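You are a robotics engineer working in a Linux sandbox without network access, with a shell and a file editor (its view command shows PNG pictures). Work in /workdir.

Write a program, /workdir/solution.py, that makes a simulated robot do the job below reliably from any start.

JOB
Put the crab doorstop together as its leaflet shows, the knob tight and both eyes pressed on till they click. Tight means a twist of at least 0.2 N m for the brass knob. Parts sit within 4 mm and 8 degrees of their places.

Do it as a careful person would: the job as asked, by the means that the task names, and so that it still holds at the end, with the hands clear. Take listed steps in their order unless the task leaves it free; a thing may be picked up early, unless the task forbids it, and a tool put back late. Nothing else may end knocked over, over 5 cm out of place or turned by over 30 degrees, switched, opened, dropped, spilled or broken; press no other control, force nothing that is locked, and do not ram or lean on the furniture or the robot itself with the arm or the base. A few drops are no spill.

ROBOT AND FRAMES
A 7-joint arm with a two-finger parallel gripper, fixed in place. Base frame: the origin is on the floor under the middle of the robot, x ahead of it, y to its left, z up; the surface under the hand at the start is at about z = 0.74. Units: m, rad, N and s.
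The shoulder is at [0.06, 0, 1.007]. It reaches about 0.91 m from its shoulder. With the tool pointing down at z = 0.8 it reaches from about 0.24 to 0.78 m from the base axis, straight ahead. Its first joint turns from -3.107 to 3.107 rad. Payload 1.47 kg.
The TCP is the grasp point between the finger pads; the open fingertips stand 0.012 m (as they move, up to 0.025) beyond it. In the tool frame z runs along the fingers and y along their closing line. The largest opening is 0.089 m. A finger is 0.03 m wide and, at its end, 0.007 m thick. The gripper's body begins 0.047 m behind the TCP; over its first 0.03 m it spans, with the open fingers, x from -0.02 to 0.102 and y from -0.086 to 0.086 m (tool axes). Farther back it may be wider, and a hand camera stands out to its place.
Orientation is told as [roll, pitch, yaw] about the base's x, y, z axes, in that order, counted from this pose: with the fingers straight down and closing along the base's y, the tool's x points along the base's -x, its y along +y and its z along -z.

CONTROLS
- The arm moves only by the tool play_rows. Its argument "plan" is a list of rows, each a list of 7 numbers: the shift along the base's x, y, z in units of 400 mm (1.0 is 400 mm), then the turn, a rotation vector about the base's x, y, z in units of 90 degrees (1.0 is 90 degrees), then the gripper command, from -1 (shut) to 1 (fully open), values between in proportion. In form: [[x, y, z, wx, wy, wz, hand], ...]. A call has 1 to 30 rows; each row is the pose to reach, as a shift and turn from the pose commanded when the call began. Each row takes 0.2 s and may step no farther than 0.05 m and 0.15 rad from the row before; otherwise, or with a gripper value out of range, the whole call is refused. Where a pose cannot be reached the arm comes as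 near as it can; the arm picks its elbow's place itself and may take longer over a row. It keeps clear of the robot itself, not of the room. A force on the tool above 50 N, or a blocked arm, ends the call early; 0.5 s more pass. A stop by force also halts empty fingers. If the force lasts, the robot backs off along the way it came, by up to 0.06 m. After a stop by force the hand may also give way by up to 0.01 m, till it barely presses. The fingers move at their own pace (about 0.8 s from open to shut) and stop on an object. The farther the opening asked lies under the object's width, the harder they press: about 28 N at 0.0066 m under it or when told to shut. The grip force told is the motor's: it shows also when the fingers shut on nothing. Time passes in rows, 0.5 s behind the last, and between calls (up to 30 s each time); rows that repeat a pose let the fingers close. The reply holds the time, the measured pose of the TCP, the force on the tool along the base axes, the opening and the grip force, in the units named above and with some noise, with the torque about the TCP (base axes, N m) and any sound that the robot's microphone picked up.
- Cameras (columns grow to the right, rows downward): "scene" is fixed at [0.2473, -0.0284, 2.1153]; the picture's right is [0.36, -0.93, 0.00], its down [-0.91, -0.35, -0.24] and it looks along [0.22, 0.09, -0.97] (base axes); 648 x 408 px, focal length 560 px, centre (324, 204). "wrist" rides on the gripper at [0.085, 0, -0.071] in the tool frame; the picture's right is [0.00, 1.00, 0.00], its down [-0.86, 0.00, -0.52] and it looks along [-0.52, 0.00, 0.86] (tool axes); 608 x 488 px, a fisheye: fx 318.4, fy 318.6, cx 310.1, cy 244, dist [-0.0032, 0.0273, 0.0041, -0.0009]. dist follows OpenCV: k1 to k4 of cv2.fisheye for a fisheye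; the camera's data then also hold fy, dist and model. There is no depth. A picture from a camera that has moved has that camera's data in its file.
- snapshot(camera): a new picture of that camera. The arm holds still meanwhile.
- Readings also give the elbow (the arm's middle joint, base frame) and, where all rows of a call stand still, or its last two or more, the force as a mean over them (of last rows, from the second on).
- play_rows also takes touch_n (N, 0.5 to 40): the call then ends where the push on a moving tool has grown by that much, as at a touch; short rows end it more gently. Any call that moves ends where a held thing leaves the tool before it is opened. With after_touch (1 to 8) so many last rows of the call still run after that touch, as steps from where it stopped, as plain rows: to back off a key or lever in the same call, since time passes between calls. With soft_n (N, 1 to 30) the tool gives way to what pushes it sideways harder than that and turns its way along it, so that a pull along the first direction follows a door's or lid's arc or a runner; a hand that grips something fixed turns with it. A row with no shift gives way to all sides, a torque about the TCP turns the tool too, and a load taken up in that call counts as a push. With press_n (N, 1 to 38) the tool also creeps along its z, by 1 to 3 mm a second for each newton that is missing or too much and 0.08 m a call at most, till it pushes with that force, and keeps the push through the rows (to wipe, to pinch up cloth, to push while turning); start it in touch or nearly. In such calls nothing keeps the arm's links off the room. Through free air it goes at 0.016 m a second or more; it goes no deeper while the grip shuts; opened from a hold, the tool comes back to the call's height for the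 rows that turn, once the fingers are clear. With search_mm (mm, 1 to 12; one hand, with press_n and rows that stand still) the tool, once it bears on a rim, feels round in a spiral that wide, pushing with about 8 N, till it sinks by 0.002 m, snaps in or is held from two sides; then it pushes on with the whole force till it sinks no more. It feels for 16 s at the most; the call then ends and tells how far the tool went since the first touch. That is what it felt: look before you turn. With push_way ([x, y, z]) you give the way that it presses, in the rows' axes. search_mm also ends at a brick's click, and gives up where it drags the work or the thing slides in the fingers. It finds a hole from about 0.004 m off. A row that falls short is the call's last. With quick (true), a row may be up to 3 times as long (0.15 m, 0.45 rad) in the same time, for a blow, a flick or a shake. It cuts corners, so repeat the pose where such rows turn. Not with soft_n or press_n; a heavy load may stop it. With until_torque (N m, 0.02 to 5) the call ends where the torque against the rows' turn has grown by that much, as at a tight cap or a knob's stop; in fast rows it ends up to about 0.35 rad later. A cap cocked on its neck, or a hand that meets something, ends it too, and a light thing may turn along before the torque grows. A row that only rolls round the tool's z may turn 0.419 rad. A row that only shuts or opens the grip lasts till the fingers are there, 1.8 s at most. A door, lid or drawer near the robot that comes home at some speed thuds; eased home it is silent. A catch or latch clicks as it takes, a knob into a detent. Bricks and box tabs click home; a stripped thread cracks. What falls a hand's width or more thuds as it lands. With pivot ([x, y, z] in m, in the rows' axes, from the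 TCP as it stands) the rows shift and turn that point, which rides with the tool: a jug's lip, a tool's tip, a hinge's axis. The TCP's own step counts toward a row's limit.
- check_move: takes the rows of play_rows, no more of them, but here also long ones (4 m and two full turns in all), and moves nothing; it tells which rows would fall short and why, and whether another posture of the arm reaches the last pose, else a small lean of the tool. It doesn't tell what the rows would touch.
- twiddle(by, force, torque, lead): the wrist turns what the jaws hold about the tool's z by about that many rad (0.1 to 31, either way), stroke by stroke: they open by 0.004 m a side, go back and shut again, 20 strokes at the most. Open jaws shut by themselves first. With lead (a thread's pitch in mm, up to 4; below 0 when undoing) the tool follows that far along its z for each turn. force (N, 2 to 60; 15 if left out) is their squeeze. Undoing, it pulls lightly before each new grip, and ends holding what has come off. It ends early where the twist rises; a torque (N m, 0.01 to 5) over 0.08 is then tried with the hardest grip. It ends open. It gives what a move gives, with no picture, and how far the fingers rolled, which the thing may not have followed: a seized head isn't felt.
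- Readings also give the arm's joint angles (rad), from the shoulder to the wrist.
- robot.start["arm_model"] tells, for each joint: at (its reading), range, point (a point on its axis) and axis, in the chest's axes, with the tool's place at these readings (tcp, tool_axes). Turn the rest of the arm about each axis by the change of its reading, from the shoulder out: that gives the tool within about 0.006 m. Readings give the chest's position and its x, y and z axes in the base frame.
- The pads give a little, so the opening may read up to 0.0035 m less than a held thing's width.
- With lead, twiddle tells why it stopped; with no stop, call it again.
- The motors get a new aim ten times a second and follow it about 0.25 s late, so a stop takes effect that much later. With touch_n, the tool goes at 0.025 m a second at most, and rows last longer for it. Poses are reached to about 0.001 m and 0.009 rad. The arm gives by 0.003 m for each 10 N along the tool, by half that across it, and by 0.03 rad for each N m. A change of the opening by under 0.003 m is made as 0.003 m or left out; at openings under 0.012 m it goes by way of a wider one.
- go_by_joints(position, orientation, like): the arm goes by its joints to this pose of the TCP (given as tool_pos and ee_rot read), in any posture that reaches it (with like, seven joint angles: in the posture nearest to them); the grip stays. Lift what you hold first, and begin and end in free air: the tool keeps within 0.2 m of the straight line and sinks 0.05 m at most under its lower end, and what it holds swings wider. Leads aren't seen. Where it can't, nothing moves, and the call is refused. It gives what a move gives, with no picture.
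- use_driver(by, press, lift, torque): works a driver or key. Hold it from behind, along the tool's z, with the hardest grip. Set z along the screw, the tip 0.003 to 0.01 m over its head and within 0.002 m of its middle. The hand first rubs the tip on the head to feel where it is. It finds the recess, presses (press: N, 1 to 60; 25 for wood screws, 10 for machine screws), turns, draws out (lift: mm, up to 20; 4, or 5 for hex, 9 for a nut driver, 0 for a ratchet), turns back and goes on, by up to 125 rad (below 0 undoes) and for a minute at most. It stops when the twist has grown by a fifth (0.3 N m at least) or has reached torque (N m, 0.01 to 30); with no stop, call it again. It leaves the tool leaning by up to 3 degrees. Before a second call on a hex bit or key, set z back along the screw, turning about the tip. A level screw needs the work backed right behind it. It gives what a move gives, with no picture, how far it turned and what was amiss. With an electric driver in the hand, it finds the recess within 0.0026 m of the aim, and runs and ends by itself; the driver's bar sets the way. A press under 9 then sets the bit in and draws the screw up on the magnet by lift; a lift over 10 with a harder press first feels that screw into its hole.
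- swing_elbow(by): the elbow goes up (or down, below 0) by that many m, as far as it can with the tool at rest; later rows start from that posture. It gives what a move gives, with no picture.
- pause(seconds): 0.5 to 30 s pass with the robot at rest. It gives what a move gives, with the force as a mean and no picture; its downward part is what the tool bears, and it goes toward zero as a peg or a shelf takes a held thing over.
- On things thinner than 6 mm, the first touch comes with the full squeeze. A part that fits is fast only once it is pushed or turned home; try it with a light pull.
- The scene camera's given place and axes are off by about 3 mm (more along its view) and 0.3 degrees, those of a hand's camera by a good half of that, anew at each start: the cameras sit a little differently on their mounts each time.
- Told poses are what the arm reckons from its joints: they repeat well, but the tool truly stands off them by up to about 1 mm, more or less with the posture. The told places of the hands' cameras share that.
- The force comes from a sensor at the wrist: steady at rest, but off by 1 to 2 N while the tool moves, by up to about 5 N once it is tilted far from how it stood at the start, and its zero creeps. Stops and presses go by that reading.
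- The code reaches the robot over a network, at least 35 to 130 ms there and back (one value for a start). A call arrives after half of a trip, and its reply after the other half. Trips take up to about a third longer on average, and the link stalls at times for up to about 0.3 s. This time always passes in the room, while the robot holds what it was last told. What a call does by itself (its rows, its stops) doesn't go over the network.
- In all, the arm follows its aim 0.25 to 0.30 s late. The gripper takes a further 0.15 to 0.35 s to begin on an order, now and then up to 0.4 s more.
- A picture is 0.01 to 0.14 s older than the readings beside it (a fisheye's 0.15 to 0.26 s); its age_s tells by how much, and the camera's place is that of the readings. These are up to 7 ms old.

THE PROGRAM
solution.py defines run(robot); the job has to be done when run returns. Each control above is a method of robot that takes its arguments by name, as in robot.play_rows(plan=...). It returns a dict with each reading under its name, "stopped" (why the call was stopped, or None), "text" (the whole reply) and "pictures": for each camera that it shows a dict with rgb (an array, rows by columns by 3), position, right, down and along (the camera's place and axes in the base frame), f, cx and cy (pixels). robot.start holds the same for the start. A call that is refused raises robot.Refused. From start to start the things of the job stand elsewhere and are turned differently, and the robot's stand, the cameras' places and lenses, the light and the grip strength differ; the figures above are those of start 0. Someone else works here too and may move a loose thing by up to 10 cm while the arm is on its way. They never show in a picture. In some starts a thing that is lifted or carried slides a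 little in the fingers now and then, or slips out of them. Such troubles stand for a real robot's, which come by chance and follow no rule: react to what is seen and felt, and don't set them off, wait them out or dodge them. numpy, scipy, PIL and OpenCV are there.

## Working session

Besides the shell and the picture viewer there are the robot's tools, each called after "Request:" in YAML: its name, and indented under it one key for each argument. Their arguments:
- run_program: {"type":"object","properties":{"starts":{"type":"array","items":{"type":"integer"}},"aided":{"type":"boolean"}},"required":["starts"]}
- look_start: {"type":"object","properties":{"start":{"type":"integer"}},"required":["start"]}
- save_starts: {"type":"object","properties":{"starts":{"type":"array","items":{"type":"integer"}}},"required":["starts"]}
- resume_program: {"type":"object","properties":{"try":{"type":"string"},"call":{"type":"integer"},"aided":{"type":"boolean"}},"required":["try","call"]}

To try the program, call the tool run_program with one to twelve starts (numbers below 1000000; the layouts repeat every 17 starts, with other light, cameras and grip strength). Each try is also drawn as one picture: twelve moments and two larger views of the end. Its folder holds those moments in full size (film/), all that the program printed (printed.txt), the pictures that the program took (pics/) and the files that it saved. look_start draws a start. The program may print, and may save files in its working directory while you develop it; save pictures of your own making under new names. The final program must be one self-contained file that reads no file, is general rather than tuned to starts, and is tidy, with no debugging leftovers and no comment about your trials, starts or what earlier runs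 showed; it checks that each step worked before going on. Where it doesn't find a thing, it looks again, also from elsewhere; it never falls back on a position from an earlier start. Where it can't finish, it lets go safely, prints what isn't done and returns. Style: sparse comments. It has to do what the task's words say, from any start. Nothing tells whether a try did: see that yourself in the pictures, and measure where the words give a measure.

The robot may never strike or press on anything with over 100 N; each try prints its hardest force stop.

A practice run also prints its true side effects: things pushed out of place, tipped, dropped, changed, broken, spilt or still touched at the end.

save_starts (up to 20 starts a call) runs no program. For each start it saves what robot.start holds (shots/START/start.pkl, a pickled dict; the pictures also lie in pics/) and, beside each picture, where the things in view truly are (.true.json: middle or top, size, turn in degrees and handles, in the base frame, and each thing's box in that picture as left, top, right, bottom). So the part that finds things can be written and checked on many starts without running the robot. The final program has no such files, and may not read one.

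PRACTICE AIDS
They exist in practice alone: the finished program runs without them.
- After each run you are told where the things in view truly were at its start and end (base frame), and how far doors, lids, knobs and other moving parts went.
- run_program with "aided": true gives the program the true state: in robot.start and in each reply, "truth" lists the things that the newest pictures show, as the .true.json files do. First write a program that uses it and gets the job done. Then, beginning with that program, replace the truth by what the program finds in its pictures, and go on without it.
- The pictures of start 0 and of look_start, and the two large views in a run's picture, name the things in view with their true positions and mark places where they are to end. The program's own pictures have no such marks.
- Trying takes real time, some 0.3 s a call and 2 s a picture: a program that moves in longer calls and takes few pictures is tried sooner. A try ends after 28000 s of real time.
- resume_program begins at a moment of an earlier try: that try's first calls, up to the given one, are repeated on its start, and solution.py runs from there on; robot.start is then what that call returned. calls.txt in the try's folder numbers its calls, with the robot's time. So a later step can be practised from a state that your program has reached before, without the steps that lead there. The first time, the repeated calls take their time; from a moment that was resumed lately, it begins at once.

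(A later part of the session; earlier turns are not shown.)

```bash
cd /workdir; cat src/b_see.py
```

```text
# ---------------------------------------------------------------- seeing

# log(red / green) and log(blue / green), less those of the table's wood
COLOURS = {'wood': (0.03, -0.05), 'belly': (-0.145, 0.17), 'paper': (-0.22, 0.36), 'shell': (-0.32, -0.15),
           'knob': (0.07, -0.75), 'leg': (-0.62, 0.75), 'paddle': (0.42, -0.55), 'pincer': (0.8, 0.17),
           'teal': (-0.8, 0.2)}
GLOSSY = {'paddle': (0.34, -0.1), 'pincer': (0.45, 0.2), 'shell': (-0.28, 0.02)}
LABEL = {name: k for k, name in enumerate([*COLOURS, 'eye', 'shade'])}
LOOKS_AS_BIG_AS = {'leg': 1500, 'paddle': 1800, 'pincer': 2500, 'shell': 14000, 'knob': 800, 'eye': 280}
GRIPPER_ROW = 432


def log_colour(rgb):
    level = np.log(cv2.GaussianBlur(rgb.astype(np.float32), (0, 0), 0.8) + 6)
    return np.dstack([level[..., 0] - level[..., 1], level[..., 2] - level[..., 1], level[..., 1]])


class View:
    """One picture of the wrist camera."""

    def __init__(self, picture, gap, wood, mount_error):
        self.rgb = picture['rgb']
        self.told = np.eye(4)
        axes = np.array([picture['right'], picture['down'], picture['along']], float).T
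        self.told[:3, :3] = Rotation.from_matrix(axes).as_matrix()
        self.told[:3, 3] = np.array(picture['position']) * 1000 - (0, 0, TABLE)
        self.frame = self.told @ mount_error
        self.tool = self.told @ inv(CAMERA_MOUNT)
        self.fingers = hand(self.tool, gap)[0]
        self.load = []
        self.focal = np.array([picture['f'], picture['fy']])
        self.centre = np.array([picture['cx'], picture['cy']])
        self.bend = np.r_[picture['dist'][::-1], 1]
        self.size = np.array(self.rgb.shape[1::-1])
        colour = log_colour(self.rgb)
        chroma = colour[..., :2] - wood
        misfit = [((chroma - c) ** 2).sum(-1) for c in np.float32([*COLOURS.values(), *GLOSSY.values()])]
        self.labels = np.array([LABEL[name] for name in (*COLOURS, *GLOSSY)])[np.argmin(misfit, 0)]
        woody = colour[..., 2][self.labels == LABEL['wood']]
        level = np.percentile(woody if woody.size > 2000 else colour[..., 2], 70)
        self.dark = dark = level - colour[..., 2]
        grey = np.isin(self.labels, (LABEL['belly'], LABEL['paper']))
        shade = (grey & (dark > 0.6)) | ((self.labels == LABEL['wood']) & (dark > 0.8))
        blackness = dark + 1.2 * (chroma[..., 1] - chroma[..., 0])
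        peak = cv2.dilate(cv2.erode(np.where(shade, blackness, 0), np.ones((3, 3))), np.ones((19, 19)))
        self.labels[shade] = LABEL['shade']
        self.labels[shade & (peak > 1.3) & (np.maximum(dark, blackness) > 0.55 * np.minimum(peak, 2))] = LABEL['eye']
        self.image = cv2.GaussianBlur(self.rgb.astype(np.float32), (0, 0), 0.6) * np.float32(110 / np.exp(level))

    @property
    def eye(self):
        return self.frame[:3, 3]

    def project(self, points):
        local = (points - self.eye) @ self.frame[:3, :3]
        side = np.hypot(local[..., 0], local[..., 1]) + 1e-9
        angle = np.arctan2(side, local[..., 2])
        return local[..., :2] * (angle * np.polyval(self.bend, angle ** 2) / side)[..., None] * self.focal + self.centre

    def unproject(self, pixels, height):
        flat = (np.asarray(pixels, float) - self.centre) / self.focal
        angle = radius = norm(flat, axis=-1, keepdims=True) + 1e-9
        for _ in range(8):
            angle = radius / np.polyval(self.bend, angle ** 2)
        ray = np.concatenate([flat * np.sin(angle) / radius, np.cos(angle)], -1) @ self.frame[:3, :3].T
        return self.eye + ray * (height - self.eye[2]) / np.minimum(ray[..., 2:], -1e-3)

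    def within(self, pixels, border=4):
        return ((pixels > border).all(-1) & (pixels[..., 0] < self.size[0] - 1 - border)
                & (pixels[..., 1] < GRIPPER_ROW) & (norm(pixels - self.centre, axis=-1) < 340))

    def coloured(self, kind):
        """Where the picture has the kind's colour. In shadow, the belly is as grey as paper."""
        return (self.labels == LABEL.get(kind, 0)) | ((self.labels == LABEL['paper']) & (kind == 'belly'))

    def lookup(self, layer, pixels):
        index = np.clip(pixels.round().astype(int), 0, self.size - 1)
        return layer[index[..., 1], index[..., 0]]

    def silhouette(self, things, origin=(0, 0), size=None):
        mask = np.zeros((self.size if size is None else size)[::-1], np.uint8)
        for thing in things:
            for corners in [thing.shape.cloud] if thing.kind == 'leaflet' else thing.shape.corners:
                pixels = np.int32((self.project(moved(thing.pose, corners)) - origin) * 8)
                cv2.fillConvexPoly(mask, cv2.convexHull(pixels), 1, shift=3)
        return mask

    def hidden(self, points, things, margin):
        hidden = np.zeros(len(points), bool)
        rays = points - self.eye
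        length = norm(rays, axis=1)
        for thing in things:
            to_middle = thing.middle - self.eye
            along = np.clip(rays @ to_middle / length ** 2, 0, 1)
            near = ~hidden & (norm(rays * along[:, None] - to_middle, axis=1) < thing.shape.radius + 2)
            if near.any():
                back = inv(thing.pose)
                hidden[near] = thing.shape.hides(moved(back, points[near]), moved(back, self.eye), margin)
        return hidden

    def edges(self, thing, others):
        """The ends of the thing's edges that show here, in its own frame."""
        shape = thing.shape
        sight = moved(inv(thing.pose), self.eye) - shape.ends.mean(1)
        facing = (shape.faces @ (sight / norm(sight, axis=1)[:, None])[..., None])[..., 0]
        ends = shape.ends[np.where(shape.smooth, facing.prod(1) < 0,
                                   (facing.max(1) > 0.05) & (abs(facing - 0.02).min(1) > 0.04))]
        pixels = self.project(moved(thing.pose, ends))
        ends = ends[self.within(pixels).all(1) & (norm(pixels[:, 0] - pixels[:, 1], axis=1) > 1.5)]
        probes = moved(thing.pose, np.array([[0.8, 0.2], [0.2, 0.8]]) @ ends).reshape(-1, 3)
        hidden = self.hidden(probes, [thing], -0.2) | self.hidden(probes, [self.fingers, *others], 0.6)
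        return ends[~hidden.reshape(-1, 2).any(1)]

    def across(self, ends):
        """Unit normals and lengths of edges, in the picture."""
        pixels = self.project(ends)
        way = pixels[:, 1] - pixels[:, 0]
        length = norm(way, axis=1) + 1e-9
        return way[:, ::-1] * (-1, 1) / length[:, None], length

    def measure(self, ends, reach):
        """Where the picture has each edge, within reach pixels: point, normal, weight, offset."""
        normal, length = self.across(ends)
        t = np.linspace(0.15, 0.85, 5)
        pixels = self.project(np.c_[1 - t, t] @ ends)
        steps = np.arange(-reach - 1, reach + 1.01, 0.25)
        grid = np.float32(pixels[:, :, None] + normal[:, None, None] * steps[:, None]).reshape(-1, len(steps), 2)
        profile = cv2.remap(self.image, grid, None, cv2.INTER_CUBIC, borderMode=cv2.BORDER_REPLICATE)
        profile = profile.reshape(len(ends), len(t), -1, 3).mean(1)
        slope, steps = norm(profile[:, 4:] - profile[:, :-4], axis=2), steps[3:-3]
        before, here, after = slope[:, :-2], slope[:, 1:-1], slope[:, 2:]
        merit = ((here > before) & (here >= after)) * here * np.exp(-0.5 * (steps / (0.8 * reach)) ** 2)
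        best = np.arange(len(ends)), merit.argmax(1)
        a, b, c = before[best], here[best], after[best]
        found = merit[best] > 2
        offset = steps[best[1]] + found * 0.125 * (a - c) / np.minimum(a - 2 * b + c, -1e-6)
        weight = found * np.sqrt(np.minimum(length, 12) / 12) * b / (b + 8)
        return pixels[:, 2] + normal * offset[:, None], normal, weight, np.where(found & (b > 3), offset, 99)

    def structure(self):
        dx, dy = (cv2.Sobel(self.image, cv2.CV_32F, k, 1 - k) / 8 for k in (1, 0))
        return cv2.GaussianBlur(np.dstack([(dx * dx).sum(2), (dx * dy).sum(2), (dy * dy).sum(2)]), (0, 0), 1.3)

    def shows(self, thing, others):
        """The share of the thing's edges that are there, and of its outline that has its colour."""
        ends = self.edges(thing, others)
        if len(ends) < 6:
            return 0.0, 0.0
        edges = np.mean(abs(self.measure(moved(thing.pose, ends), 2)[3]) < 1.1)
        inside = np.argwhere(cv2.erode(self.silhouette([thing])[:GRIPPER_ROW], np.ones((3, 3))))[:, ::-1]
        inside = inside[::len(inside) // 300 + 1]
        inside = inside[~self.hidden(self.unproject(inside, thing.middle[2]), [self.fingers, *others], 1)]
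        colour = np.mean(self.lookup(self.coloured(thing.kind), inside)) if len(inside) else 0.0
        return float(edges), float(colour)

    def bore(self, thing):
        """A knob's outline is alike either way up: 1 if its dark bore bears this pose out, -1 if it belies it."""
        if thing.kind != 'knob':
            return 0
        scale = self.focal[0] / norm(thing.middle - self.eye)
        spots = np.vstack([ring(r, r, 0, 1 + 3 * r) for r in range(0, 12, 2)])[:, :2]
        spots = self.project(thing.middle) + scale * spots
        around = self.lookup(self.dark, spots[:, None] + scale * ring(6.5, 6.5, 0, 10)[:, :2])
        depth = self.lookup(self.dark, spots) - np.percentile(around, 85, axis=1)
        mouth = thing.pose[:3, 3]
        facing = thing.pose[:3, 2] @ (mouth - self.eye) / norm(mouth - self.eye)
        if depth.max() < 0.8:
            return -1 if facing > 0.7 else 0
        return 1 if facing > 0 and norm(spots[depth.argmax()] - self.project(mouth)) < 5 * scale else -1


def fit(views, thing, others, place, spread, reaches, guess=None):
    """Least squares on edges. place(x) gives the thing's pose in each view; spread is x's prior."""
    x = np.zeros(len(spread)) if guess is None else guess
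    for reach in reaches:
        seen = []
        for k, (view, frame) in enumerate(zip(views, place(x))):
            ends = view.edges(thing.at(frame), others)
            if len(ends):
                seen.append((k, ends.mean(1), *view.measure(moved(frame, ends), reach)[:3]))
        if not seen:
            break

        def errors(y):
            frames = place(y)
            return np.concatenate([((views[k].project(moved(frames[k], points)) - pixels) * normal).sum(1) * weight
                                   for k, points, pixels, normal, weight in seen]) / 0.25

        error = errors(x)
        slope = np.array([(errors(x + step) - error) / 0.01 for step in np.eye(len(x)) * 0.01]).T
        change = np.zeros(len(x))
        for _ in range(8):
            trust = 1 / (1 + ((error + slope @ change) / max(1, reach / 2)) ** 2)
            change = -np.linalg.solve((slope.T * trust) @ slope + np.diag(spread ** -2.0),
                                      (slope.T * trust) @ error + x / spread ** 2)
        x = x + change
    return x


def search(view, thing, others, about, spread):
    """The offset, in the frame about, that brings the thing's edges best onto the picture's."""
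    ends = moved(thing.pose, view.edges(thing, others))
    best = np.zeros((1, 6))
    if len(ends) < 6:
        return best[0]
    ends = ends[::len(ends) // 120 + 1]
    nx, ny = view.across(ends)[0].T
    points = moved(inv(about), ends.mean(1))
    draws = np.random.default_rng(0).normal(size=(1500, 6))
    for scale in (1, 0.3, 0.1):
        offsets = np.vstack([best, np.resize(best, draws.shape) + draws * spread * scale])
        frames = about @ poses(offsets)
        pixels = view.project(points @ frames[:, :3, :3].transpose(0, 2, 1) + frames[:, None, :3, 3])
        xx, xy, yy = np.moveaxis(view.lookup(view.structure, pixels), -1, 0)
        across = np.maximum(xx * nx ** 2 + 2 * xy * nx * ny + yy * ny ** 2, 0)
        strength = np.maximum(np.sqrt(across) - np.sqrt(np.maximum(xx + yy - across, 0)), 0)
        merit = (strength / (strength + 4)).mean(1) - 0.004 * ((offsets / spread) ** 2).sum(1)
        best = offsets[np.argsort(-merit)[:10]]
    return best[0]


def locate(view, thing, others, spread, about=None):
    """The thing, at the pose near its present one that matches the picture."""
    spread = np.array(spread, float)
    if about is None:
        about = pose(*thing.middle, rz=heading(thing.pose))
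    local = inv(about) @ thing.pose

    def place(x):
        return [about @ pose(*x) @ local]

    guess = search(view, thing, others, about, spread)
    return thing.at(place(fit([view], thing, others, place, spread, (4, 2.5, 1.5, 1.5), guess))[0])


def recognise(view, thing, others, spreads, about=None):
    """The thing as this picture has it, sought ever more widely; None if it is not there."""
    merit, best = 0.5, None
    for spread in spreads:
        found = locate(view, thing, others, spread, about)
        edges, colour = view.shows(found, others)
        if colour > 0.35 and edges > merit + 0.08 and view.bore(found) >= 0:
            merit, best = edges, found
        if merit > 0.75:
            break
    return best


def match(view, mask, thing, pixel, reach):
    """Slides the thing's silhouette over a mask, about a pixel: the best score and its pose."""
    frame = pose(*(view.unproject(pixel, thing.middle[2]) - thing.middle)) @ thing.pose
    thing = thing.at(frame)
    outline = view.project(moved(frame, np.vstack(thing.shape.corners)))
    origin = np.floor(outline.min(0)).astype(int) - 6
    size = np.ceil(outline.max(0)).astype(int) + 7 - origin
    inner = view.silhouette([thing], origin, size)
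    border = cv2.dilate(inner, np.ones((9, 9))) - cv2.dilate(inner, np.ones((3, 3)))
    template = np.float32(inner / inner.sum() - 0.7 * border / border.sum())
    shift = np.float32([[1, 0, reach - origin[0]], [0, 1, reach - origin[1]]])
    scores = cv2.matchTemplate(cv2.warpAffine(mask, shift, tuple(size + 2 * reach)), template, cv2.TM_CCORR)
    _, score, _, corner = cv2.minMaxLoc(scores)
    pixel = pixel + np.array(corner) - reach
    return score, pixel, pose(*(view.unproject(pixel, thing.middle[2]) - thing.middle)) @ frame


def spot(view, kind, rest, others):
    """Every thing of this kind that a picture from above shows in this resting pose, with its score."""
    covered = cv2.dilate(view.silhouette([view.fingers, *view.load]), np.ones((13, 13)))
    covered |= view.silhouette([t for t in others if t.kind in (kind, 'leaflet') or kind == 'eye'])
    mask = np.float32(view.coloured(kind) & (covered == 0))
    mask[GRIPPER_ROW:] = 0
    shape = shape_of(kind)
    guesses = [Thing(kind, pose(rz=yaw) @ rest) for yaw in ([0] if kind in ROUND else range(0, 360, 10))]
    left = cv2.morphologyEx(np.uint8(mask), cv2.MORPH_OPEN, np.ones((4, 4)))
    found = []
    for _ in range(25):
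        count, blobs, stats, centres = cv2.connectedComponentsWithStats(left)
        if count < 2:
            break
        k = 1 + stats[1:, cv2.CC_STAT_AREA].argmax()
        blob, pixel = blobs == k, centres[k]
        left[blob] = 0
        where = view.unproject(pixel, 15)
        radius = shape.radius * view.focal[0] / norm(where - view.eye)
        if not on_bench(where) or not 0.06 < blob.sum() / radius ** 2 < 4:
            continue
        for reach in (0.5, 0.15):
            tried = sorted((match(view, mask, guess, pixel, int(reach * radius) + 2) for guess in guesses),
                           key=lambda result: -result[0])
            pixel = tried[0][1]
        rivals = []
        for score, _, frame in tried:
            if score > max(0.45, tried[0][0] - 0.2) and all(apart(frame, r)[1] > 60 for _, r in rivals):
                rivals.append((score, frame))
        ranked = []
        for score, frame in rivals[:3]:
            thing = locate(view, Thing(kind, frame), others, (2.5, 2.5, 0.01, 0.01, 0.01, 4))
            edges, colour = view.shows(thing, others)
            ranked.append((min(edges, colour + 0.2) + 0.3 * score, thing))
        merit, thing = max(ranked, key=lambda result: result[0], default=(0, None))
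        if merit > 0.82:
            found.append((merit, thing))
            taken = cv2.dilate(view.silhouette([thing]), np.ones((5, 5))) > 0
            mask[taken] = 0
            left[taken] = 0
            if (blob & taken).any():
                left[blob & ~taken] = 1
    return found


def evidence(view, kind, others):
    """Per pixel: 1 where the kind's colour is not accounted for, -1 where it cannot be, else near 0."""
    alike = view.silhouette([t for t in others if t.kind in (kind, 'leaflet')])
    layer = np.where(view.labels == LABEL[kind], 1.0 - cv2.dilate(alike, np.ones((3, 3))),
                     0.7 * view.silhouette([t for t in others if t.kind != 'board']) - 1)
    blind = cv2.dilate(view.silhouette([view.fingers, *view.load]), np.ones((13, 13))) > 0
    blind |= ~view.within(np.dstack(np.meshgrid(*map(np.arange, view.size))))
    return np.float32(np.where(blind, 0, layer))


def patches(view, kind, others):
    """Where a picture has unaccounted patches of the kind's colour, and how odd they would be for the part."""
    mask = cv2.morphologyEx(np.uint8(evidence(view, kind, others) > 0.5), cv2.MORPH_OPEN, np.ones((4, 4)))
    count, blobs, stats, centres = cv2.connectedComponentsWithStats(mask)
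    for k in range(1, count):
        place = view.unproject(centres[k], 15)
        size = stats[k, cv2.CC_STAT_AREA] * (norm(place - view.eye) / view.focal[0]) ** 2 / LOOKS_AS_BIG_AS[kind]
        if on_bench(place) and 0.1 < size < 4:
            paleness = max(0, 1.3 - np.median(view.dark[blobs == k])) if kind == 'eye' else 0
            yield place, abs(math.log(size)) + 5 * paleness


def likely_poses(views, layers, kind, near):
    """Poses in which a part near this place would show its colour where the pictures have it."""
    def support(places):
        return np.mean([view.lookup(layer, view.project(places)) for view, layer in zip(views, layers)], 0)

    def score(frames):
        placed = points @ frames[:, :3, :3].transpose(0, 2, 1) + frames[:, None, :3, 3]
        return support(placed).mean(1) + 0.05 * np.minimum(placed[..., 2].min(1) + 1, 0)

    shape, rng = shape_of(kind), np.random.default_rng(0)
    reach = shape.radius + 16
    room = np.mgrid[-reach:reach:3, -reach:reach:3, 2:80:3].reshape(3, -1).T + (*near[:2], 0)
    room = room[support(room) > 0.6]
    if len(room) < 10:
        return
    points = shape.middle + rng.uniform(-1, 1, (60000, 3)) * np.ptp(shape.cloud, axis=0) / 2
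    points = points[abs(shape.distance(points) + 1) < 0.6][:150]
    centre = points.mean(0)
    families = [(np.array([pose(rz=yaw) @ rest for yaw in range(0, 360, 10)]), np.array([1, 1, 0, 0, 0, 1]), 2)
                for rest in RESTS[kind]]
    # Colour says little of how a round part is turned, so all turns of it are kept.
    draws, keep, turn = (200, 40, 0) if kind in ROUND else (5000, 8, 2)
    families.append((poses(np.c_[np.zeros((draws, 3)), Rotation.random(draws, 0).as_rotvec() / DEG]), np.ones(6), keep))
    for frames, free, count in families:
        frames[:, :3, 3] += (room.mean(0) - frames[:, :3, :3] @ centre - frames[:, :3, 3]) * free[:3]
        frames = frames[np.argsort(-score(frames))[:6 * count]]
        for scale in (6, 6, 4, 4, 3, 3, 2, 2, 1, 1):
            steps = np.vstack([np.zeros(6), rng.normal(size=(40, 6))]) * free * scale * np.repeat((1, turn), 3)
            trials = np.array([nudged(frame, centre, steps) for frame in frames])
            frames = trials[np.arange(len(frames)), score(trials.reshape(-1, 4, 4)).reshape(len(frames), -1).argmax(1)]
        rivals = []
        for frame in frames[np.argsort(-score(frames))]:
            possible = kind != 'shell' or tilt(frame) < 60
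            if possible and len(rivals) < count and all(unlike(kind, frame, rival) for rival in rivals):
                rivals.append(frame)
                yield frame, free


def seek(views, kind, near, others):
    """A part that lies about in any way, from several pictures of it; None if it is not there."""
    def overlap(view, layer, thing):
        inside = view.silhouette([thing]) > 0
        around = cv2.dilate(np.uint8(inside), np.ones((15, 15))) > inside
        hits = (layer[inside] > 0.5).sum()
        return hits / (hits + 1 - layer[inside].clip(max=0).sum() + (layer[around] > 0.5).sum())

    def settle(frame, free):
        def place(x):
            return [nudged(frame, centre, x[None])[0]] * len(views)

        x = fit(views, Thing(kind, frame), others, place, free * (3, 3, 3, 6, 6, 6) + 0.01, (6, 4, 2.5, 1.5, 1.5))
        thing = Thing(kind, place(x)[0])
        merit = np.mean([view.shows(thing, others)[0] + overlap(view, layer, thing) + 0.3 * view.bore(thing)
                         for view, layer in zip(views, layers)])
        return merit / 2 + 0.02 * (free.sum() < 6), thing

    layers = [cv2.GaussianBlur(evidence(view, kind, others), (0, 0), 1.0) for view in views]
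    centre, rng = shape_of(kind).middle, np.random.default_rng(0)
    ranked = [settle(frame, free) for frame, free in likely_poses(views, layers, kind, near)]
    for count in (3, 2, 1):
        ranked = sorted(ranked, key=lambda result: -result[0])[:count]
        for k, (_, thing) in enumerate(ranked):
            starts = nudged(thing.pose, centre, rng.normal(size=(5, 6)) * (1.5, 1.5, 3, 5, 5, 3))
            ranked[k] = max([ranked[k]] + [settle(start, np.ones(6)) for start in starts], key=lambda result: result[0])
    if not ranked or ranked[0][0] < 0.72:
        return None
    return rested(ranked[0][1])


def on_bench(point):
    return 250 < point[0] < 950 and -420 < point[1] < 475


class Ground:
    """A chart of where the table is bare or bears only known things."""
    CELL = 4
    SPOTS = np.moveaxis(np.mgrid[300:900:CELL, -440:520:CELL, 0:1], 0, -1)[:, :, 0]

    def __init__(self, views, things):
        known = np.zeros(self.SPOTS.shape[:2], bool)
        for view in views:
            covered = cv2.dilate(view.silhouette(things), np.ones((9, 9))) > 0
            pixels = view.project(self.SPOTS)
            known |= view.within(pixels) & view.lookup(covered | (view.labels == LABEL['wood']), pixels)
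        self.known = cv2.medianBlur(np.uint8(known), 3)

    def cells(self, points):
        return ((points[..., :2] - self.SPOTS[0, 0, :2]) / self.CELL).round().astype(np.int32)

    def lookup(self, chart, points):
        cells = np.clip(self.cells(points), 0, np.array(chart.shape) - 1)
        return chart[cells[..., 0], cells[..., 1]]

    def gaps(self, things):
        """A chart of the distance to these things and to unknown ground."""
        free = self.known.copy()
        free[[0, -1]] = free[:, [0, -1]] = 0
        for thing in things:
            for corners in thing.shape.corners:
                cv2.fillConvexPoly(free, cv2.convexHull(self.cells(moved(thing.pose, corners))[:, ::-1]), 0)
        return cv2.distanceTransform(free, cv2.DIST_L2, 5) * self.CELL


def find_leaflet(views):
    """The leaflet's stand, from the line where paper meets wood."""
    points = []
    for view in views:
        paper = cv2.morphologyEx(np.uint8(view.labels == LABEL['paper']), cv2.MORPH_OPEN, np.ones((5, 5)))
        rim = cv2.dilate(paper, np.ones((3, 3))) > paper
        rim &= cv2.dilate(np.uint8(view.labels == LABEL['wood']), np.ones((7, 7))) > 0
        pixels = np.argwhere(rim)[:, ::-1]
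        points.append(view.unproject(pixels[view.within(pixels)], 0))
    points = np.vstack(points)
    points = points[(abs(points[:, 0] - 800) < 300) & (abs(points[:, 1]) < 450)]
    best = np.zeros((0, 3)), None
    for yaw in np.arange(-40, 40, 0.5):
        local = moved(pose(rz=-yaw), points)
        counts, stops = np.histogram(local[:, 0], np.arange(300, 1300, 1.5))
        line = local[abs(local[:, 0] - stops[np.convolve(counts, np.ones(3), 'same').argmax()] - 0.75) < 2.5]
        if len(line) > len(best[0]):
            best = line, yaw
    line, yaw = best
    if len(line) < 150:
        return None
    return Thing('leaflet', pose(rz=yaw) @ pose(np.median(line[:, 0]), np.percentile(line[:, 1], (2, 98)).mean()))


def racked(part):
    return part.kind in LIMBS and tilt(part.pose) < 5 and abs(part.pose[2, 3] - RAIL) < 2.5


def find_boards(limbs, views, others):
    """The peg boards under these limbs. Where end pins are empty, the board's own edges decide."""
    boards = []
    while limbs:
        hubs = moved(inv(limbs[0].pose), [limb.pose[:3, 3] for limb in limbs])
        row = (abs(hubs[:, 0]) < 6 + 0.15 * abs(hubs[:, 1])) & (abs(hubs[:, 1]) < 4.4 * PIN_PITCH)
        group = [limb for limb, inside in zip(limbs, row) if inside]
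        limbs = [limb for limb, inside in zip(limbs, row) if not inside]
        pins = (hubs[row, 1] / PIN_PITCH).round()
        hubs = np.array([limb.pose[:3, 3] for limb in group])
        way = np.mean([limb.pose[:3, 0] for limb in group], 0) + 0.3 * np.cross((pins - pins.mean()) @ hubs, (0, 0, 1)) / 35
        frame = pose(*hubs.mean(0)[:2], rz=math.atan2(way[1], way[0]) / DEG)
        options = [Thing('board', frame @ pose(y=(middle - pins.mean()) * PIN_PITCH))
                   for middle in np.arange(pins.max() - 2, pins.min() + 3)]
        view = min(views, key=lambda v: norm(v.eye - frame[:3, 3]))
        boards += sorted(options, key=lambda board: -view.shows(board, others)[0])[:1]
    return boards


def calibrate(views, belly):
    """The error of the camera's mounting, and the belly's pose, from views all round the belly."""
    def place(x):
        frame = belly.pose @ pose(x[6], x[7], rz=x[8])
        return [view.frame @ inv(view.told @ pose(*x[:6])) @ pose(*slack) @ frame
                for view, slack in zip(views, x[9:].reshape(-1, 3))]

    def errors(x):
        now = [view.project(moved(frame, marks)) for view, frame in zip(views, place(x))]
        return np.r_[np.ravel(now) - np.ravel(pixels), x / spread]

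    spread = np.r_[2, 2, 3, 0.3, 0.3, 0.3, 5, 5, 3, np.full(3 * len(views), 0.3)]
    marks = ring(80, 56, PLATE, 8)
    pixels = [view.project(moved(locate(view, belly, [], (4, 4, 2, 0.2, 0.2, 2)).pose, marks)) for view in views]
    x = least_squares(errors, np.zeros(len(spread)), loss='soft_l1').x
    x = fit(views, belly, [], place, spread, (4, 3, 2, 1.5, 1.5), x)
    return pose(*x[:6]), belly.pose @ pose(x[6], x[7], rz=x[8])
```

```bash
cd /workdir; cat src/a_geo.py; ls dev | tr '\n' ' '; cat dev/dev.py; cat dev/s.sh; cat dev/lib.py
```

```text
"""Puts the crab doorstop together, guided by the wrist camera and the force sensor.

Lengths are in mm and angles in degrees. Poses are 4 x 4 matrices in the base frame, with
heights counted from the table top.
"""
import contextlib
import functools
import itertools
import math
import re

import cv2
import numpy as np
from numpy.linalg import inv, norm
from scipy.optimize import least_squares
from scipy.spatial import ConvexHull
from scipy.spatial.transform import Rotation

TABLE = 740.0
DEG = math.pi / 180


class Trouble(Exception):
    """A step did not work."""


# ---------------------------------------------------------------- geometry

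def pose(x=0.0, y=0.0, z=0.0, rx=0.0, ry=0.0, rz=0.0):
    return poses(np.array([[x, y, z, rx, ry, rz]], float))[0]


def poses(steps):
    out = np.tile(np.eye(4), (len(steps), 1, 1))
    out[:, :3, :3] = Rotation.from_rotvec(steps[:, 3:] * DEG).as_matrix()
    out[:, :3, 3] = steps[:, :3]
    return out


def moved(frame, points):
    return np.asarray(points, float) @ frame[:3, :3].T + frame[:3, 3]


def raised(frame, height):
    return pose(z=height) @ frame


def backed(tool, distance):
    return tool @ pose(z=-distance)


def nudged(frame, centre, steps):
    """The pose after each of these shifts and turns about a point of its own, along the base's axes."""
    about = pose(*moved(frame, centre))
    return about @ poses(steps) @ inv(about) @ frame


def heading(frame):
    return math.atan2(frame[1, 0], frame[0, 0]) / DEG


def tilt(frame):
    return math.acos(np.clip(frame[2, 2], -1, 1)) / DEG


def levelled(frame):
    return pose(*frame[:2, 3], rz=heading(frame))


def apart(a, b):
    """Distance and angle between two poses."""
    return norm(a[:3, 3] - b[:3, 3]), Rotation.from_matrix(a[:3, :3].T @ b[:3, :3]).magnitude() / DEG


def ring(a, b, z, count=16, at=(0, 0)):
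    t = np.arange(count) * 2 * math.pi / count
    return np.c_[at[0] + a * np.cos(t), at[1] + b * np.sin(t), np.full(count, float(z))]


def square(half, z):
    return np.array([[half, -half, z], [half, half, z], [-half, half, z], [-half, -half, z]], float)


def box(xs, ys, zs):
    return np.array(list(itertools.product(xs, ys, zs)), float)


def turned(profile, count=16, at=(0, 0)):
    return np.vstack([ring(r, r, z, count, at) for r, z in profile])


def slab(outline, half):
    return np.array([(x, y, z) for x, z in outline for y in (-half, half)], float)


class Shape:
    """A union of convex pieces, with the edges that a camera can see on it."""

    def __init__(self, pieces, rims=(), crease=25, floor=-99):
        hulls = [ConvexHull(piece) for piece in pieces]
        self.corners = [hull.points[hull.vertices] for hull in hulls]
        self.planes = [np.unique(hull.equations.round(5), axis=0) for hull in hulls]
        every = np.vstack(self.corners)
        self.middle = (every.min(0) + every.max(0)) / 2
        self.radius = norm(every - self.middle, axis=1).max()
        edges, cloud = [], [every]
        for k, hull in enumerate(hulls):
            own = np.vstack([self.cut(*edge) for edge in self.hull_edges(hull)])
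            centres = own[:, :2].mean(1)
            cloud.append(centres)
            keep = centres[:, 2] > floor
            for other in self.planes[:k] + self.planes[k + 1:]:
                keep &= (centres @ other[:, :3].T + other[:, 3]).max(1) > 0.05
            edges.append(own[keep])
        for rim, up in rims:
            normal = np.array([0.0, 0.0, up])
            edges += [self.cut(a, b, normal, normal) for a, b in zip(rim, np.roll(rim, -1, 0))]
        edges = np.vstack(edges)
        self.ends, self.faces = edges[:, :2], edges[:, 2:]
        bend = (self.faces[:, 0] * self.faces[:, 1]).sum(1)
        self.smooth = (bend > math.cos(crease * DEG)) & (bend < 1)
        cloud = np.vstack(cloud)
        self.cloud = cloud[np.unique((cloud / 4).round(), axis=0, return_index=True)[1]]

    @staticmethod
    def hull_edges(hull):
        normals = hull.equations[:, :3]
        for i, neighbours in enumerate(hull.neighbors):
            for k, j in enumerate(neighbours):
                if i < j and normals[i] @ normals[j] < 0.9999:
                    yield *hull.points[np.delete(hull.simplices[i], k)], normals[i], normals[j]

    @staticmethod
    def cut(a, b, face, other_face):
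        stops = np.linspace(a, b, math.ceil(norm(b - a) / 6.5) + 1)
        return np.array([(p, q, face, other_face) for p, q in zip(stops, stops[1:])])

    def distance(self, points):
        """Signed distance, a little short near corners."""
        points = np.insert(points, 3, 1, axis=-1).T
        return np.min([(planes @ points).max(0) for planes in self.planes], 0)

    def hides(self, points, eye, margin):
        hidden = np.zeros(len(points), bool)
        for plane in self.planes:
            room = margin - points @ plane[:, :3].T - plane[:, 3]
            rate = (eye - points) @ plane[:, :3].T + 1e-12
            t = room / rate
            hidden |= np.where(rate < 0, t, 0).max(1, initial=0) < np.where(rate > 0, t, 1).min(1, initial=1)
        return hidden


class Thing:
    def __init__(self, kind, frame, shape=None):
        self.kind, self.pose = kind, frame
        self.shape = shape or shape_of(kind)
        self.seat = None

    @property
    def middle(self):
        return moved(self.pose, self.shape.middle)

    @property
    def cloud(self):
        return moved(self.pose, self.shape.cloud)

    @property
    def bottom(self):
        return self.cloud[:, 2].min()

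    def at(self, frame):
        return Thing(self.kind, frame, self.shape)

    def distance(self, points):
        return self.shape.distance(moved(inv(self.pose), points))


def clearance(things, others, enough=30.0):
    """The smallest gap between two groups of things."""
    least = enough
    for a, b in itertools.product(things, others):
        if norm(a.middle - b.middle) < a.shape.radius + b.shape.radius + least:
            least = min(least, b.distance(a.cloud).min(), a.distance(b.cloud).min())
    return least


# ---------------------------------------------------------------- the parts and the hand

PLATE = 16.0
PEG_TOP = 28.9
STUD_TOP = 70.0
EYE_HEIGHT = 25.3
THREAD_PITCH = 1.25
RAIL = 22.0
PIN_PITCH = 35.0
PEGS = [('leg', 59, -23, -25), ('leg', 67, 1, 2), ('leg', 57, 25, 28),
        ('paddle', 33, 40, 60), ('pincer', 34, -40, -62)]
LIMB_SEATS = [(kind, pose(side * x, y, PLATE, rz=way if side > 0 else 180 - way))
              for kind, x, y, way in PEGS for side in (1, -1)]
SHELL_SEAT = pose(z=30)
KNOB_SEAT = pose(z=55)
EYE_SEATS = [pose(side * 17, -42, 42.8) for side in (1, -1)]
ROUND = ('knob', 'eye')

# Thickness, then the side view in convex pieces, from the middle of the hub's underside.
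LIMBS = {
    'leg': (12, [[(8, 0), (31.5, 0), (30, 14), (8, 14)],
                 [(31.5, 0), (52.5, 21.3), (51.9, 38.7), (30, 14)],
                 [(52.5, 21.3), (68.3, 7.9), (80.8, 13.8), (58.4, 37.1), (51.9, 38.7)],
                 [(68.3, 7.9), (78.5, -16), (84, -16), (80.8, 13.8)]]),
    'paddle': (12, [[(8, 0), (31, 0), (30.8, 13.8), (8, 13.8)],
                    [(31, 0), (38.3, 3.6), (38.7, 17.4), (30.8, 13.8)],
                    [(38.3, 3.6), (50, -16), (67.5, -16), (81.1, 2.3), (77.3, 21.1), (71.4, 26.6),
                     (52.4, 28.7), (38.7, 17.4)]]),
    'pincer': (14, [[(8, 0), (27.1, 0), (34.3, 13.8), (8, 13.8)],
                    [(27.1, 0), (40.1, -16), (59.4, -16), (83.8, -5.4), (83.3, 8.4), (70.4, 18.5),
                     (34.3, 13.8)],
                    [(83.8, -5.4), (103.9, 13.4), (83.3, 8.4)],
                    [(34.3, 13.8), (70.4, 18.5), (81, 31.7), (83.7, 45.6), (53.8, 41.2)],
                    [(81, 31.7), (101.6, 29.3), (83.7, 45.6)]]),
}
SHELL_OUTLINE = [(0, -57), (33, -54.4), (60.6, -42.5), (82.3, -15.5), (81.9, 8.2), (63.9, 36),
                 (35.9, 55), (0, 57.9)]

# How a part can rest on the table, the upright pose first.
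ON_ITS_SIDE = [pose(z=8.2, ry=1.4) @ pose(rx=side * 90) for side in (1, -1)]
RESTS = {'leg': [pose(z=1.5, ry=-10.5), *ON_ITS_SIDE], 'paddle': [pose(z=2.1, ry=-15.4), *ON_ITS_SIDE],
         'pincer': [pose(z=16), *ON_ITS_SIDE], 'shell': [pose()],
         'knob': [pose(), pose(z=15.5, rx=90), pose(z=23, rx=180)], 'eye': [pose(), pose(z=5.9, rx=84)]}


def unlike(kind, a, b):
    """Whether two poses of a part differ much, its symmetry aside."""
    return a[:3, 2] @ b[:3, 2] < 0.9 or (kind not in ROUND and a[:3, 0] @ b[:3, 0] < 0.9)


def rested(part):
    """The part in the resting pose that it is close to, if any, and never under the table."""
    frame = raised(part.pose, max(0, -part.bottom))
    if part.kind in ROUND:
        frame = frame @ pose(rz=math.atan2(-frame[2, 0], frame[2, 1]) / DEG)
    for rest in RESTS[part.kind]:
        level = pose(rz=heading(frame)) @ rest
        shift = moved(frame, part.shape.middle) - moved(level, part.shape.middle)
        if abs(shift[2]) < 2.5 and apart(level, frame)[1] < (10 if part.kind in ROUND else 4):
            return part.at(pose(*shift[:2]) @ level)
    return part.at(frame)


@functools.cache
def shape_of(kind):
    if kind in LIMBS:
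        thickness, pieces = LIMBS[kind]
        hub = box((-8, 8), (-8, 8), (0, 14))
        return Shape([hub] + [slab(piece, thickness / 2) for piece in pieces],
                     [(square(4.35, 14), 1), (square(4.35, 0), -1)])
    if kind == 'belly':
        peg = np.vstack([square(4.05, 0), square(4.05, 10.3), square(2.85, PEG_TOP - PLATE)])
        return Shape([np.vstack([ring(80, 56, 0, 20), ring(80, 56, PLATE, 20)]),
                      turned([(4, PLATE), (4, 68), (3, STUD_TOP)]),
                      turned([(3, PLATE), (3, 43)], at=(0, 30))]
                     + [moved(seat, peg) for _, seat in LIMB_SEATS], crease=40, floor=PLATE - 1)
    if kind == 'shell':
        edge = [(s * x, y, z) for x, y in SHELL_OUTLINE for s in (1, -1) for z in (0, 4)]
        pieces = [np.vstack([edge, ring(40, 32, 11)]),
                  np.vstack([ring(26, 19.1, 10, 24), ring(26, 19.1, 21.9, 24), ring(22, 16, 25, 24)])]
        for s in (1, -1):
            pieces += [np.array([(s * x, y, z) for x, y in ((103, -8.5), (78, -3), (78, -18.5))
                                 for z in (0, 4)]),
                       turned([(6.3, 5), (6.3, 11.5)], 12, (s * 17, -42)),
                       turned([(2.2, 11.5), (2.2, 20.5)], 12, (s * 17, -42))]
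        return Shape(pieces, [(ring(4.45, 4.45, 25, 12), 1), (ring(3.55, 3.55, 11.1, 8, (0, 30)), 1)], 35)
    if kind == 'knob':
        head = turned([(15.6, 4), (15.6, 17), (11, 21.2), (5.5, 22.5), (1, 23)], 24)
        return Shape([turned([(10, 0), (10, 4)], 12), head], [(ring(4, 4, 0, 8), -1), (ring(15.6, 15.6, 17, 24), 1)], 120)
    if kind == 'eye':
        ball = [(8 * math.cos(a * DEG), 17.3 + 8 * math.sin(a * DEG)) for a in np.linspace(-50, 84, 10)]
        return Shape([turned([(6.3, 0), (6.3, 12)], 20), turned(ball, 20)], crease=120)
    if kind == 'board':
        return Shape([box((-15, 111), (-88, 88), (0, 6)), box((-11, 10), (-88, 88), (0, RAIL))]
                     + [turned([(2.5, RAIL), (2.5, 30)], 8, (0, PIN_PITCH * k)) for k in range(-2, 3)])
    return Shape([np.vstack([box((0, 190), (-212, 212), (0,)), box((154,), (-212, 212), (267,))])])


FINGERS_DOWN = pose(ry=180)
CAMERA_MOUNT = np.array([[0, -0.8554, -0.518, 85.4], [1, 0, 0, 0], [0, -0.518, 0.8554, -70.5], [0, 0, 0, 1]])
FULL_OPENING = 89.0


def fingertip(gap):
    """How far the fingertips stand beyond the TCP."""
    return 23.5 - 11.5 * ((gap - 8) / 81) ** 2


@functools.cache
def hand_shapes(gap):
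    """The fingers and the gripper's body at this opening."""
    inner, tip = gap / 2, fingertip(gap)
    finger = np.vstack([box((-15, 15), (inner, inner + thick), (tip - back,))
                        for back, thick in ((0, 7), (18, 13), (45, 17))])
    knuckle = np.vstack([box((-17, 17), (inner + 3, inner + 20), (tip - 40,)),
                         box((-20, 20), (inner + 3, inner + 44), (-47,))])
    fingers = Shape([piece * (1, side, 1) for piece in (finger, knuckle) for side in (1, -1)])
    wide = max(inner + 44, 62)
    body = Shape([box((-20, 20), (-wide, wide), (-77, -47)), box((20, 102), (-28, 28), (-120, -47)),
                  box((-45, 45), (-62, 62), (-150, -77)), box((-55, 55), (-55, 55), (-300, -150))])
    return fingers, body


def hand(tool, gap):
    return [Thing('hand', tool, shape) for shape in hand_shapes(round(gap))]
base0.py belly.pkl belly4.pkl build.py car.pkl cc7.pkl col.py dev.py dry.py e1.py e2.py e3.py e4.py e5.py e6.py ed.py f_b2.py f_belly.py f_car.py f_car0.py f_fing.py f_hub.py f_leaf.py f_limb.py fit0.py g.py geo.py inj.py lay.py lib.py mont.py prep.py res.py s.sh state.py t1.py t10.py t11.py t12.py t13.py t14.py t15.py t16.py t17.py t18.py t19.py t2.py t20.py t21.py t3.py t30.py t31.py t32.py t33.py t34.py t35.py t36.py t37.py t38.py t39.py t4.py t40.py t41.py t42.py t43.py t44.py t45.py t46.py t47.py t5.py t6.py t7.py t8.py t9.py truthjob.py x.py # dev logging: trace.txt, views.pkl
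import pickle, time, traceback, os
np.set_printoptions(precision=2, suppress=True, linewidth=220)
_T = open('trace.txt', 'w') if not globals().get('OFFLINE') else None
_S = {'n': 0, 'job': None, 'depth': 0, 'clock': 0, 'calls': 0}
def say(*a):
    if _T: print(f"[{_S['calls']:3d} {_S['clock']:5.0f}]" + ' ' * _S['depth'], *a, file=_T, flush=True)
    else: print(*a)
def six(T): return np.r_[T[:3, 3], Rotation.from_matrix(T[:3, :3]).as_rotvec() / DEG]
def short(a):
    if isinstance(a, Thing): return f'{a.kind}{six(a.pose).round(1).tolist()}'.replace(' ', '')
    if isinstance(a, np.ndarray) and a.shape == (4, 4): return str(six(a).round(1).tolist()).replace(' ', '')
    if isinstance(a, Grip): return f'grip(w{a.width},awk{a.awkward:.0f},{short(a.pose)})'
    if isinstance(a, (str, int, bool)): return str(a)
    if isinstance(a, float): return f'{a:.2f}'
    return ''
def traced(cls, name):
    f = getattr(cls, name)
    def g(self, *a, **k):
        say(name, *map(short, a)); _S['depth'] += 1
        try:
            r = f(self, *a, **k)
            if r is not None and short(r): say('->', short(r))
            return r
        except Trouble as e:
            if not hasattr(e, 'said'): e.said = 1; say('TROUBLE', e)
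            raise
        finally: _S['depth'] -= 1
    setattr(cls, name, g)
for _n in TRACED if 'TRACED' in globals() else 'begin survey mount pick shift lower confirm tighten press_home recover set_down slide_crab look_round lose'.split():
    if hasattr(Job, _n): traced(Job, _n)
_look, _locate, _find_parts, _cal, _seek = Job.look, locate, Job.find_parts, calibrate, seek
def seek(views, kind, near, others):
    r = _seek(views, kind, near, others); say('seek', kind, near, 'v', getattr(views[0], 'n', ''), short(r) or 'NONE', r and np.array([tilt(r.pose), *[v.shows(r, others)[0] for v in views]])); return r
def _pack(t): return (t.kind, t.pose.copy(), t.seat) if t else None
def look(self, tool=None):
    v = _look(self, tool); v.n = _S['n']; _S['n'] += 1
    if _T:
        with open('views.pkl', 'ab') as f:
            pickle.dump(dict(pic=_S['pic'], gap=self.arm.gap, wood=self.wood, err=self.mount_error, things=[_pack(t) for t in self.things()],
                             held=_pack(self.held), in_hand=self.in_hand, truth=_S.get('truth'), call=_S['calls'], joints=self.arm.reading['joint angles']), f)
    return v
Job.look = look
def locate(view, thing, others, spread, about=None, **k):
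    r = _locate(view, thing, others, spread, about, **k)
    import sys
    who = sys._getframe(1).f_code.co_name
    if who == 'recognise': who = sys._getframe(2).f_code.co_name
    if who not in ('spot', 'still_there', 'calibrate', '<listcomp>'):
        ab = pose(*thing.pose[:3, 3], rz=heading(thing.pose)) if about is None else about
        say(f"v{getattr(view, 'n', '')} {who} {short(r)} d", six(inv(ab) @ r.pose @ inv(thing.pose) @ ab), 'shows', np.array(view.shows(r, others)), len(view.edges(r, others)))
    return r
def calibrate(views, belly):
    e, b = _cal(views, belly); say('mount error', six(e), 'belly', six(b)); return e, b
def find_parts(self, views):
    _find_parts(self, views); say('found', ' '.join(short(t) for t in self.things() if t.seat is None))
Job.find_parts = find_parts
_grip = Arm.grip
def grip(self, opening):
    _grip(self, opening)
    if opening == 0: say('shut on %.1f' % self.gap)
Arm.grip = grip
class _Robot:
    def __init__(s, r): s._r = r; s.start = r.start; s.Refused = r.Refused
    def __getattr__(s, n):
        f = getattr(s._r, n)
        def g(**k):
            try: r = f(**k)
            except s.Refused as e: say('REFUSED', n, e); raise
            if n == 'check_move':
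                if 'fall short' in r['text']: say('SHORT', r['text'][:150])
                return r
            _S['calls'] += 1; _S['clock'] = r.get('clock', _S['clock'])
            if n == 'snapshot': _S['pic'] = r['pictures'][k['camera']]; _S['truth'] = r.get('truth')
            extra = [l for l in r['text'].split('\n') if not l.startswith(('clock', 'tool_pos', 'ee_rot', 'ft_', 'finger_gap', 'grasp_force', 'joint', 'elbow', 'chest', 'mean force', 'taken', 'stops so far'))]
            opts = {a: b for a, b in k.items() if a not in ('plan', 'seconds', 'camera', 'position', 'orientation', 'like')}
            if n == 'go_by_joints': extra.append(str(r['joint angles']))
            if n == 'pause' and not extra: return r
            if extra or opts:
                say(n, opts, 'z %.1f' % (r['tool_pos'][2] * 1e3 - TABLE), 'F', np.array(r['ft_force']), 'Tz', r['ft_torque'][2], 'gap', r['finger_gap'], ' | '.join(extra).replace('the force on the tool changed by as much as was asked', 'touch').split('; the commanded pose')[0][:420])
            j = r.get('joint angles') or r.get('joint_angles')
            if j is not None and abs(j[6]) > 3.05: say('J7', j)
            return r
        return g
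_run = run
def run(robot):
    t = time.process_time()
    try: _run(_Robot(robot))
    except Exception:
        say(traceback.format_exc()); print(traceback.format_exc()[-600:])
    say('cpu', round(time.process_time() - t))
#!/bin/bash
# summary of a run's traces
for d in /workdir/runs/$1*; do echo "== $(basename $d)"; grep -E "INJECT|TROUBLE|Traceback|Error|shift|slide_crab|seek|J7|SHORT|REFUSED|cpu|out of reach|search_mm|-> False" $d/trace.txt | grep -v "injected slip" | sed -E 's/grip\((w[0-9.]+,awk[0-9]+),[^)]*\)/\1/; s/\.[0-9]+([],])/\1/g; s/the arm stopped: stopped in row [0-9]+: //; s/; the commanded.*//; s/play_rows \{.press_n.: 6.*touch:/search/; s/ +/ /g' | cut -c1-${2:-110} | head -${3:-30}; tail -1 $d/printed.txt | cut -c1-90; done
import pickle,sys,time
exec(''.join(open('/workdir/src/'+f).read() for f in ('a_geo.py','b_see.py','c_arm.py','d_grip.py','e_job.py')),globals())
from mont import mont
np.set_printoptions(precision=2,suppress=True,linewidth=200)
def gam(im,g=0.75): return np.ascontiguousarray((255*(im[...,::-1]/255.)**g).astype(np.uint8))
def oldviews(run,tags,gap=89,err=np.eye(4)):
    L=pickle.load(open(f'/workdir/runs/{run}/log.pkl','rb'))
    wood=np.median(log_colour(L[0][2]['pictures']['wrist']['rgb'])[60:290,150:460,:2].reshape(-1,2),0)
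    return [View(r['pictures']['wrist'],gap,wood,err) for t,c,r in L if t in tags],[r.get('truth') for t,c,r in L if t in tags]
def draw(view,things,others=(),scale=2,crop=False):
    im=cv2.resize(gam(view.rgb),None,fx=scale,fy=scale,interpolation=cv2.INTER_CUBIC); A=[]
    for t in things:
        e=view.edges(t,[o for o in list(others)+list(things) if o is not t])
        if not len(e): continue
        e=moved(t.pose,e); off=view.measure(e,2)[3]; uv=view.project(np.array([[.8,.2],[.5,.5],[.2,.8]])@e); A.append(uv.reshape(-1,2))
        for qs,o in zip((uv+.5)*scale-.5,off):
            for q in qs: cv2.circle(im,tuple(int(x) for x in q.round()),1 if scale>2 else 0,(0,255,0) if abs(o)<1.1 else (255,0,255),-1)
    if crop and A:
        A=np.vstack(A); a=np.maximum(A.min(0)-12,0)*scale; b=(A.max(0)+12)*scale; im=im[int(a[1]):int(b[1]),int(a[0]):int(b[0])]
    return im
PAL=np.uint8([(60,110,160),(170,230,230),(255,255,255),(0,140,0),(0,220,255),(255,60,0),(0,120,255),(0,0,220),(160,160,0),(0,0,0),(120,120,120)])
TN={'walking leg':'leg','swimming paddle':'paddle','pincer':'pincer','carapace':'shell','brass knob':'knob','crab eye':'eye','crab belly':'belly'}
OFFLINE=True
exec(open('/workdir/dev/dev.py').read(),globals())
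def views(run):
    import glob
    f=open(glob.glob(f'/workdir/runs/{run}*')[0]+'/views.pkl','rb'); out=[]
    while True:
        try: d=pickle.load(f)
        except EOFError: return out
        out.append(d)
def unp(t):
    if t is None: return None
    x=Thing(t[0],t[1]); x.seat=t[2]; return x
def get(d):
    v=View(d['pic'],d['gap'],d['wood'],d['err']); h=unp(d['held'])
    if h: h.pose=v.tool@d['in_hand']
    return v,[unp(t) for t in d['things']],h
```

```bash
cd /workdir; ls runs | tail -12; grep -nE "^\[.*v(5[0-9]|6[0-9]|7[0-9]) |TROUBLE" runs/024_start3/trace.txt | cut -c1-190 | head -50
```

```text
021_start1
021_start10
021_start14
021_start15
021_start3
021_start6
021_start7
021_start9
022_start6
023_start10
024_start3
025_start15
101:[203   968]   TROUBLE the pincer is not seated
149:[289  1269]  v50 grasp eye[764.8,-143.1,-0.2,0.0,0.0,-0.2] d [ 0.71 -0.42 -0.24  0.02  0.   -0.24] shows [0.76 0.82] 37
155:[298  1282]   v51 track_held eye[666.4,26.3,66.1,0.2,0.5,59.2] d [-0.3  -0.05  0.3  -0.02 -0.04 -0.  ] shows [0.91 0.66] 34
156:[298  1282]   v51 track_crab shell[709.3,42.5,29.7,-0.0,-0.0,-91.0] d [ 0.05 -0.15 -0.25  0.   -0.    0.01] shows [0.83 0.99] 168
164:[313  1303]   v52 confirm eye[666.5,26.2,41.8,0.1,-0.3,59.2] d [-0.28  0.38 -0.75 -0.06 -0.25  0.19] shows [0.94 0.47] 31
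166:[316  1308]  v53 grasp eye[810.3,-273.7,-0.1,0.0,0.0,0.0] d [ 0.17 -0.41 -0.14  0.    0.01  0.  ] shows [0.48 0.83] 27
168:[316  1308]  TROUBLE the eye is not where it was
172:[328  1325]   v55 track_crab shell[709.1,42.7,29.9,-0.0,0.0,-91.1] d [-0.19 -0.17 -0.1  -0.   -0.   -0.06] shows [0.84 0.98] 153
178:[342  1357]  v60 grasp eye[811.2,-273.1,-0.1,-0.0,0.0,-106.2] d [-0.74 -0.47 -0.09 -0.    0.    0.  ] shows [0.5  0.86] 20
180:[342  1357]  TROUBLE the eye is not where it was
184:[354  1374]   v62 track_crab shell[708.8,42.7,29.8,-0.0,0.0,-91.0] d [ 0.07 -0.31 -0.24 -0.   -0.    0.09] shows [0.8 1. ] 155
192:[377  1419]   v68 track_crab shell[708.9,42.8,29.7,-0.0,0.0,-91.0] d [-0.1   0.09 -0.31 -0.   -0.   -0.06] shows [0.76 0.98] 153
196:[382  1429]  v70 grasp eye[811.3,-273.4,-0.1,0.0,-0.0,-109.7] d [-0.56 -0.14 -0.06  0.01  0.    0.  ] shows [0.59 0.86] 27
202:[391  1443]   v71 track_held eye[666.4,61.1,65.3,-0.1,-0.5,-91.4] d [-0.24  0.06  0.28 -0.04 -0.01 -0.07] shows [0.86 0.76] 28
203:[391  1443]   v71 track_crab shell[709.3,42.7,29.8,0.0,0.0,-90.9] d [ 0.07  0.44 -0.23 -0.    0.    0.13] shows [0.79 0.99] 124
213:[409  1471]   v72 confirm eye[667.7,59.9,42.1,1.2,-0.7,-91.0] d [ 0.43  0.12 -0.44  1.19  0.36 -0.12] shows [0.9 0.5] 42
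217:[421  1488]   v74 track_crab shell[709.1,42.7,29.7,-0.0,0.0,-91.1] d [-0.05 -0.26 -0.32 -0.   -0.   -0.18] shows [0.86 0.98] 142
```

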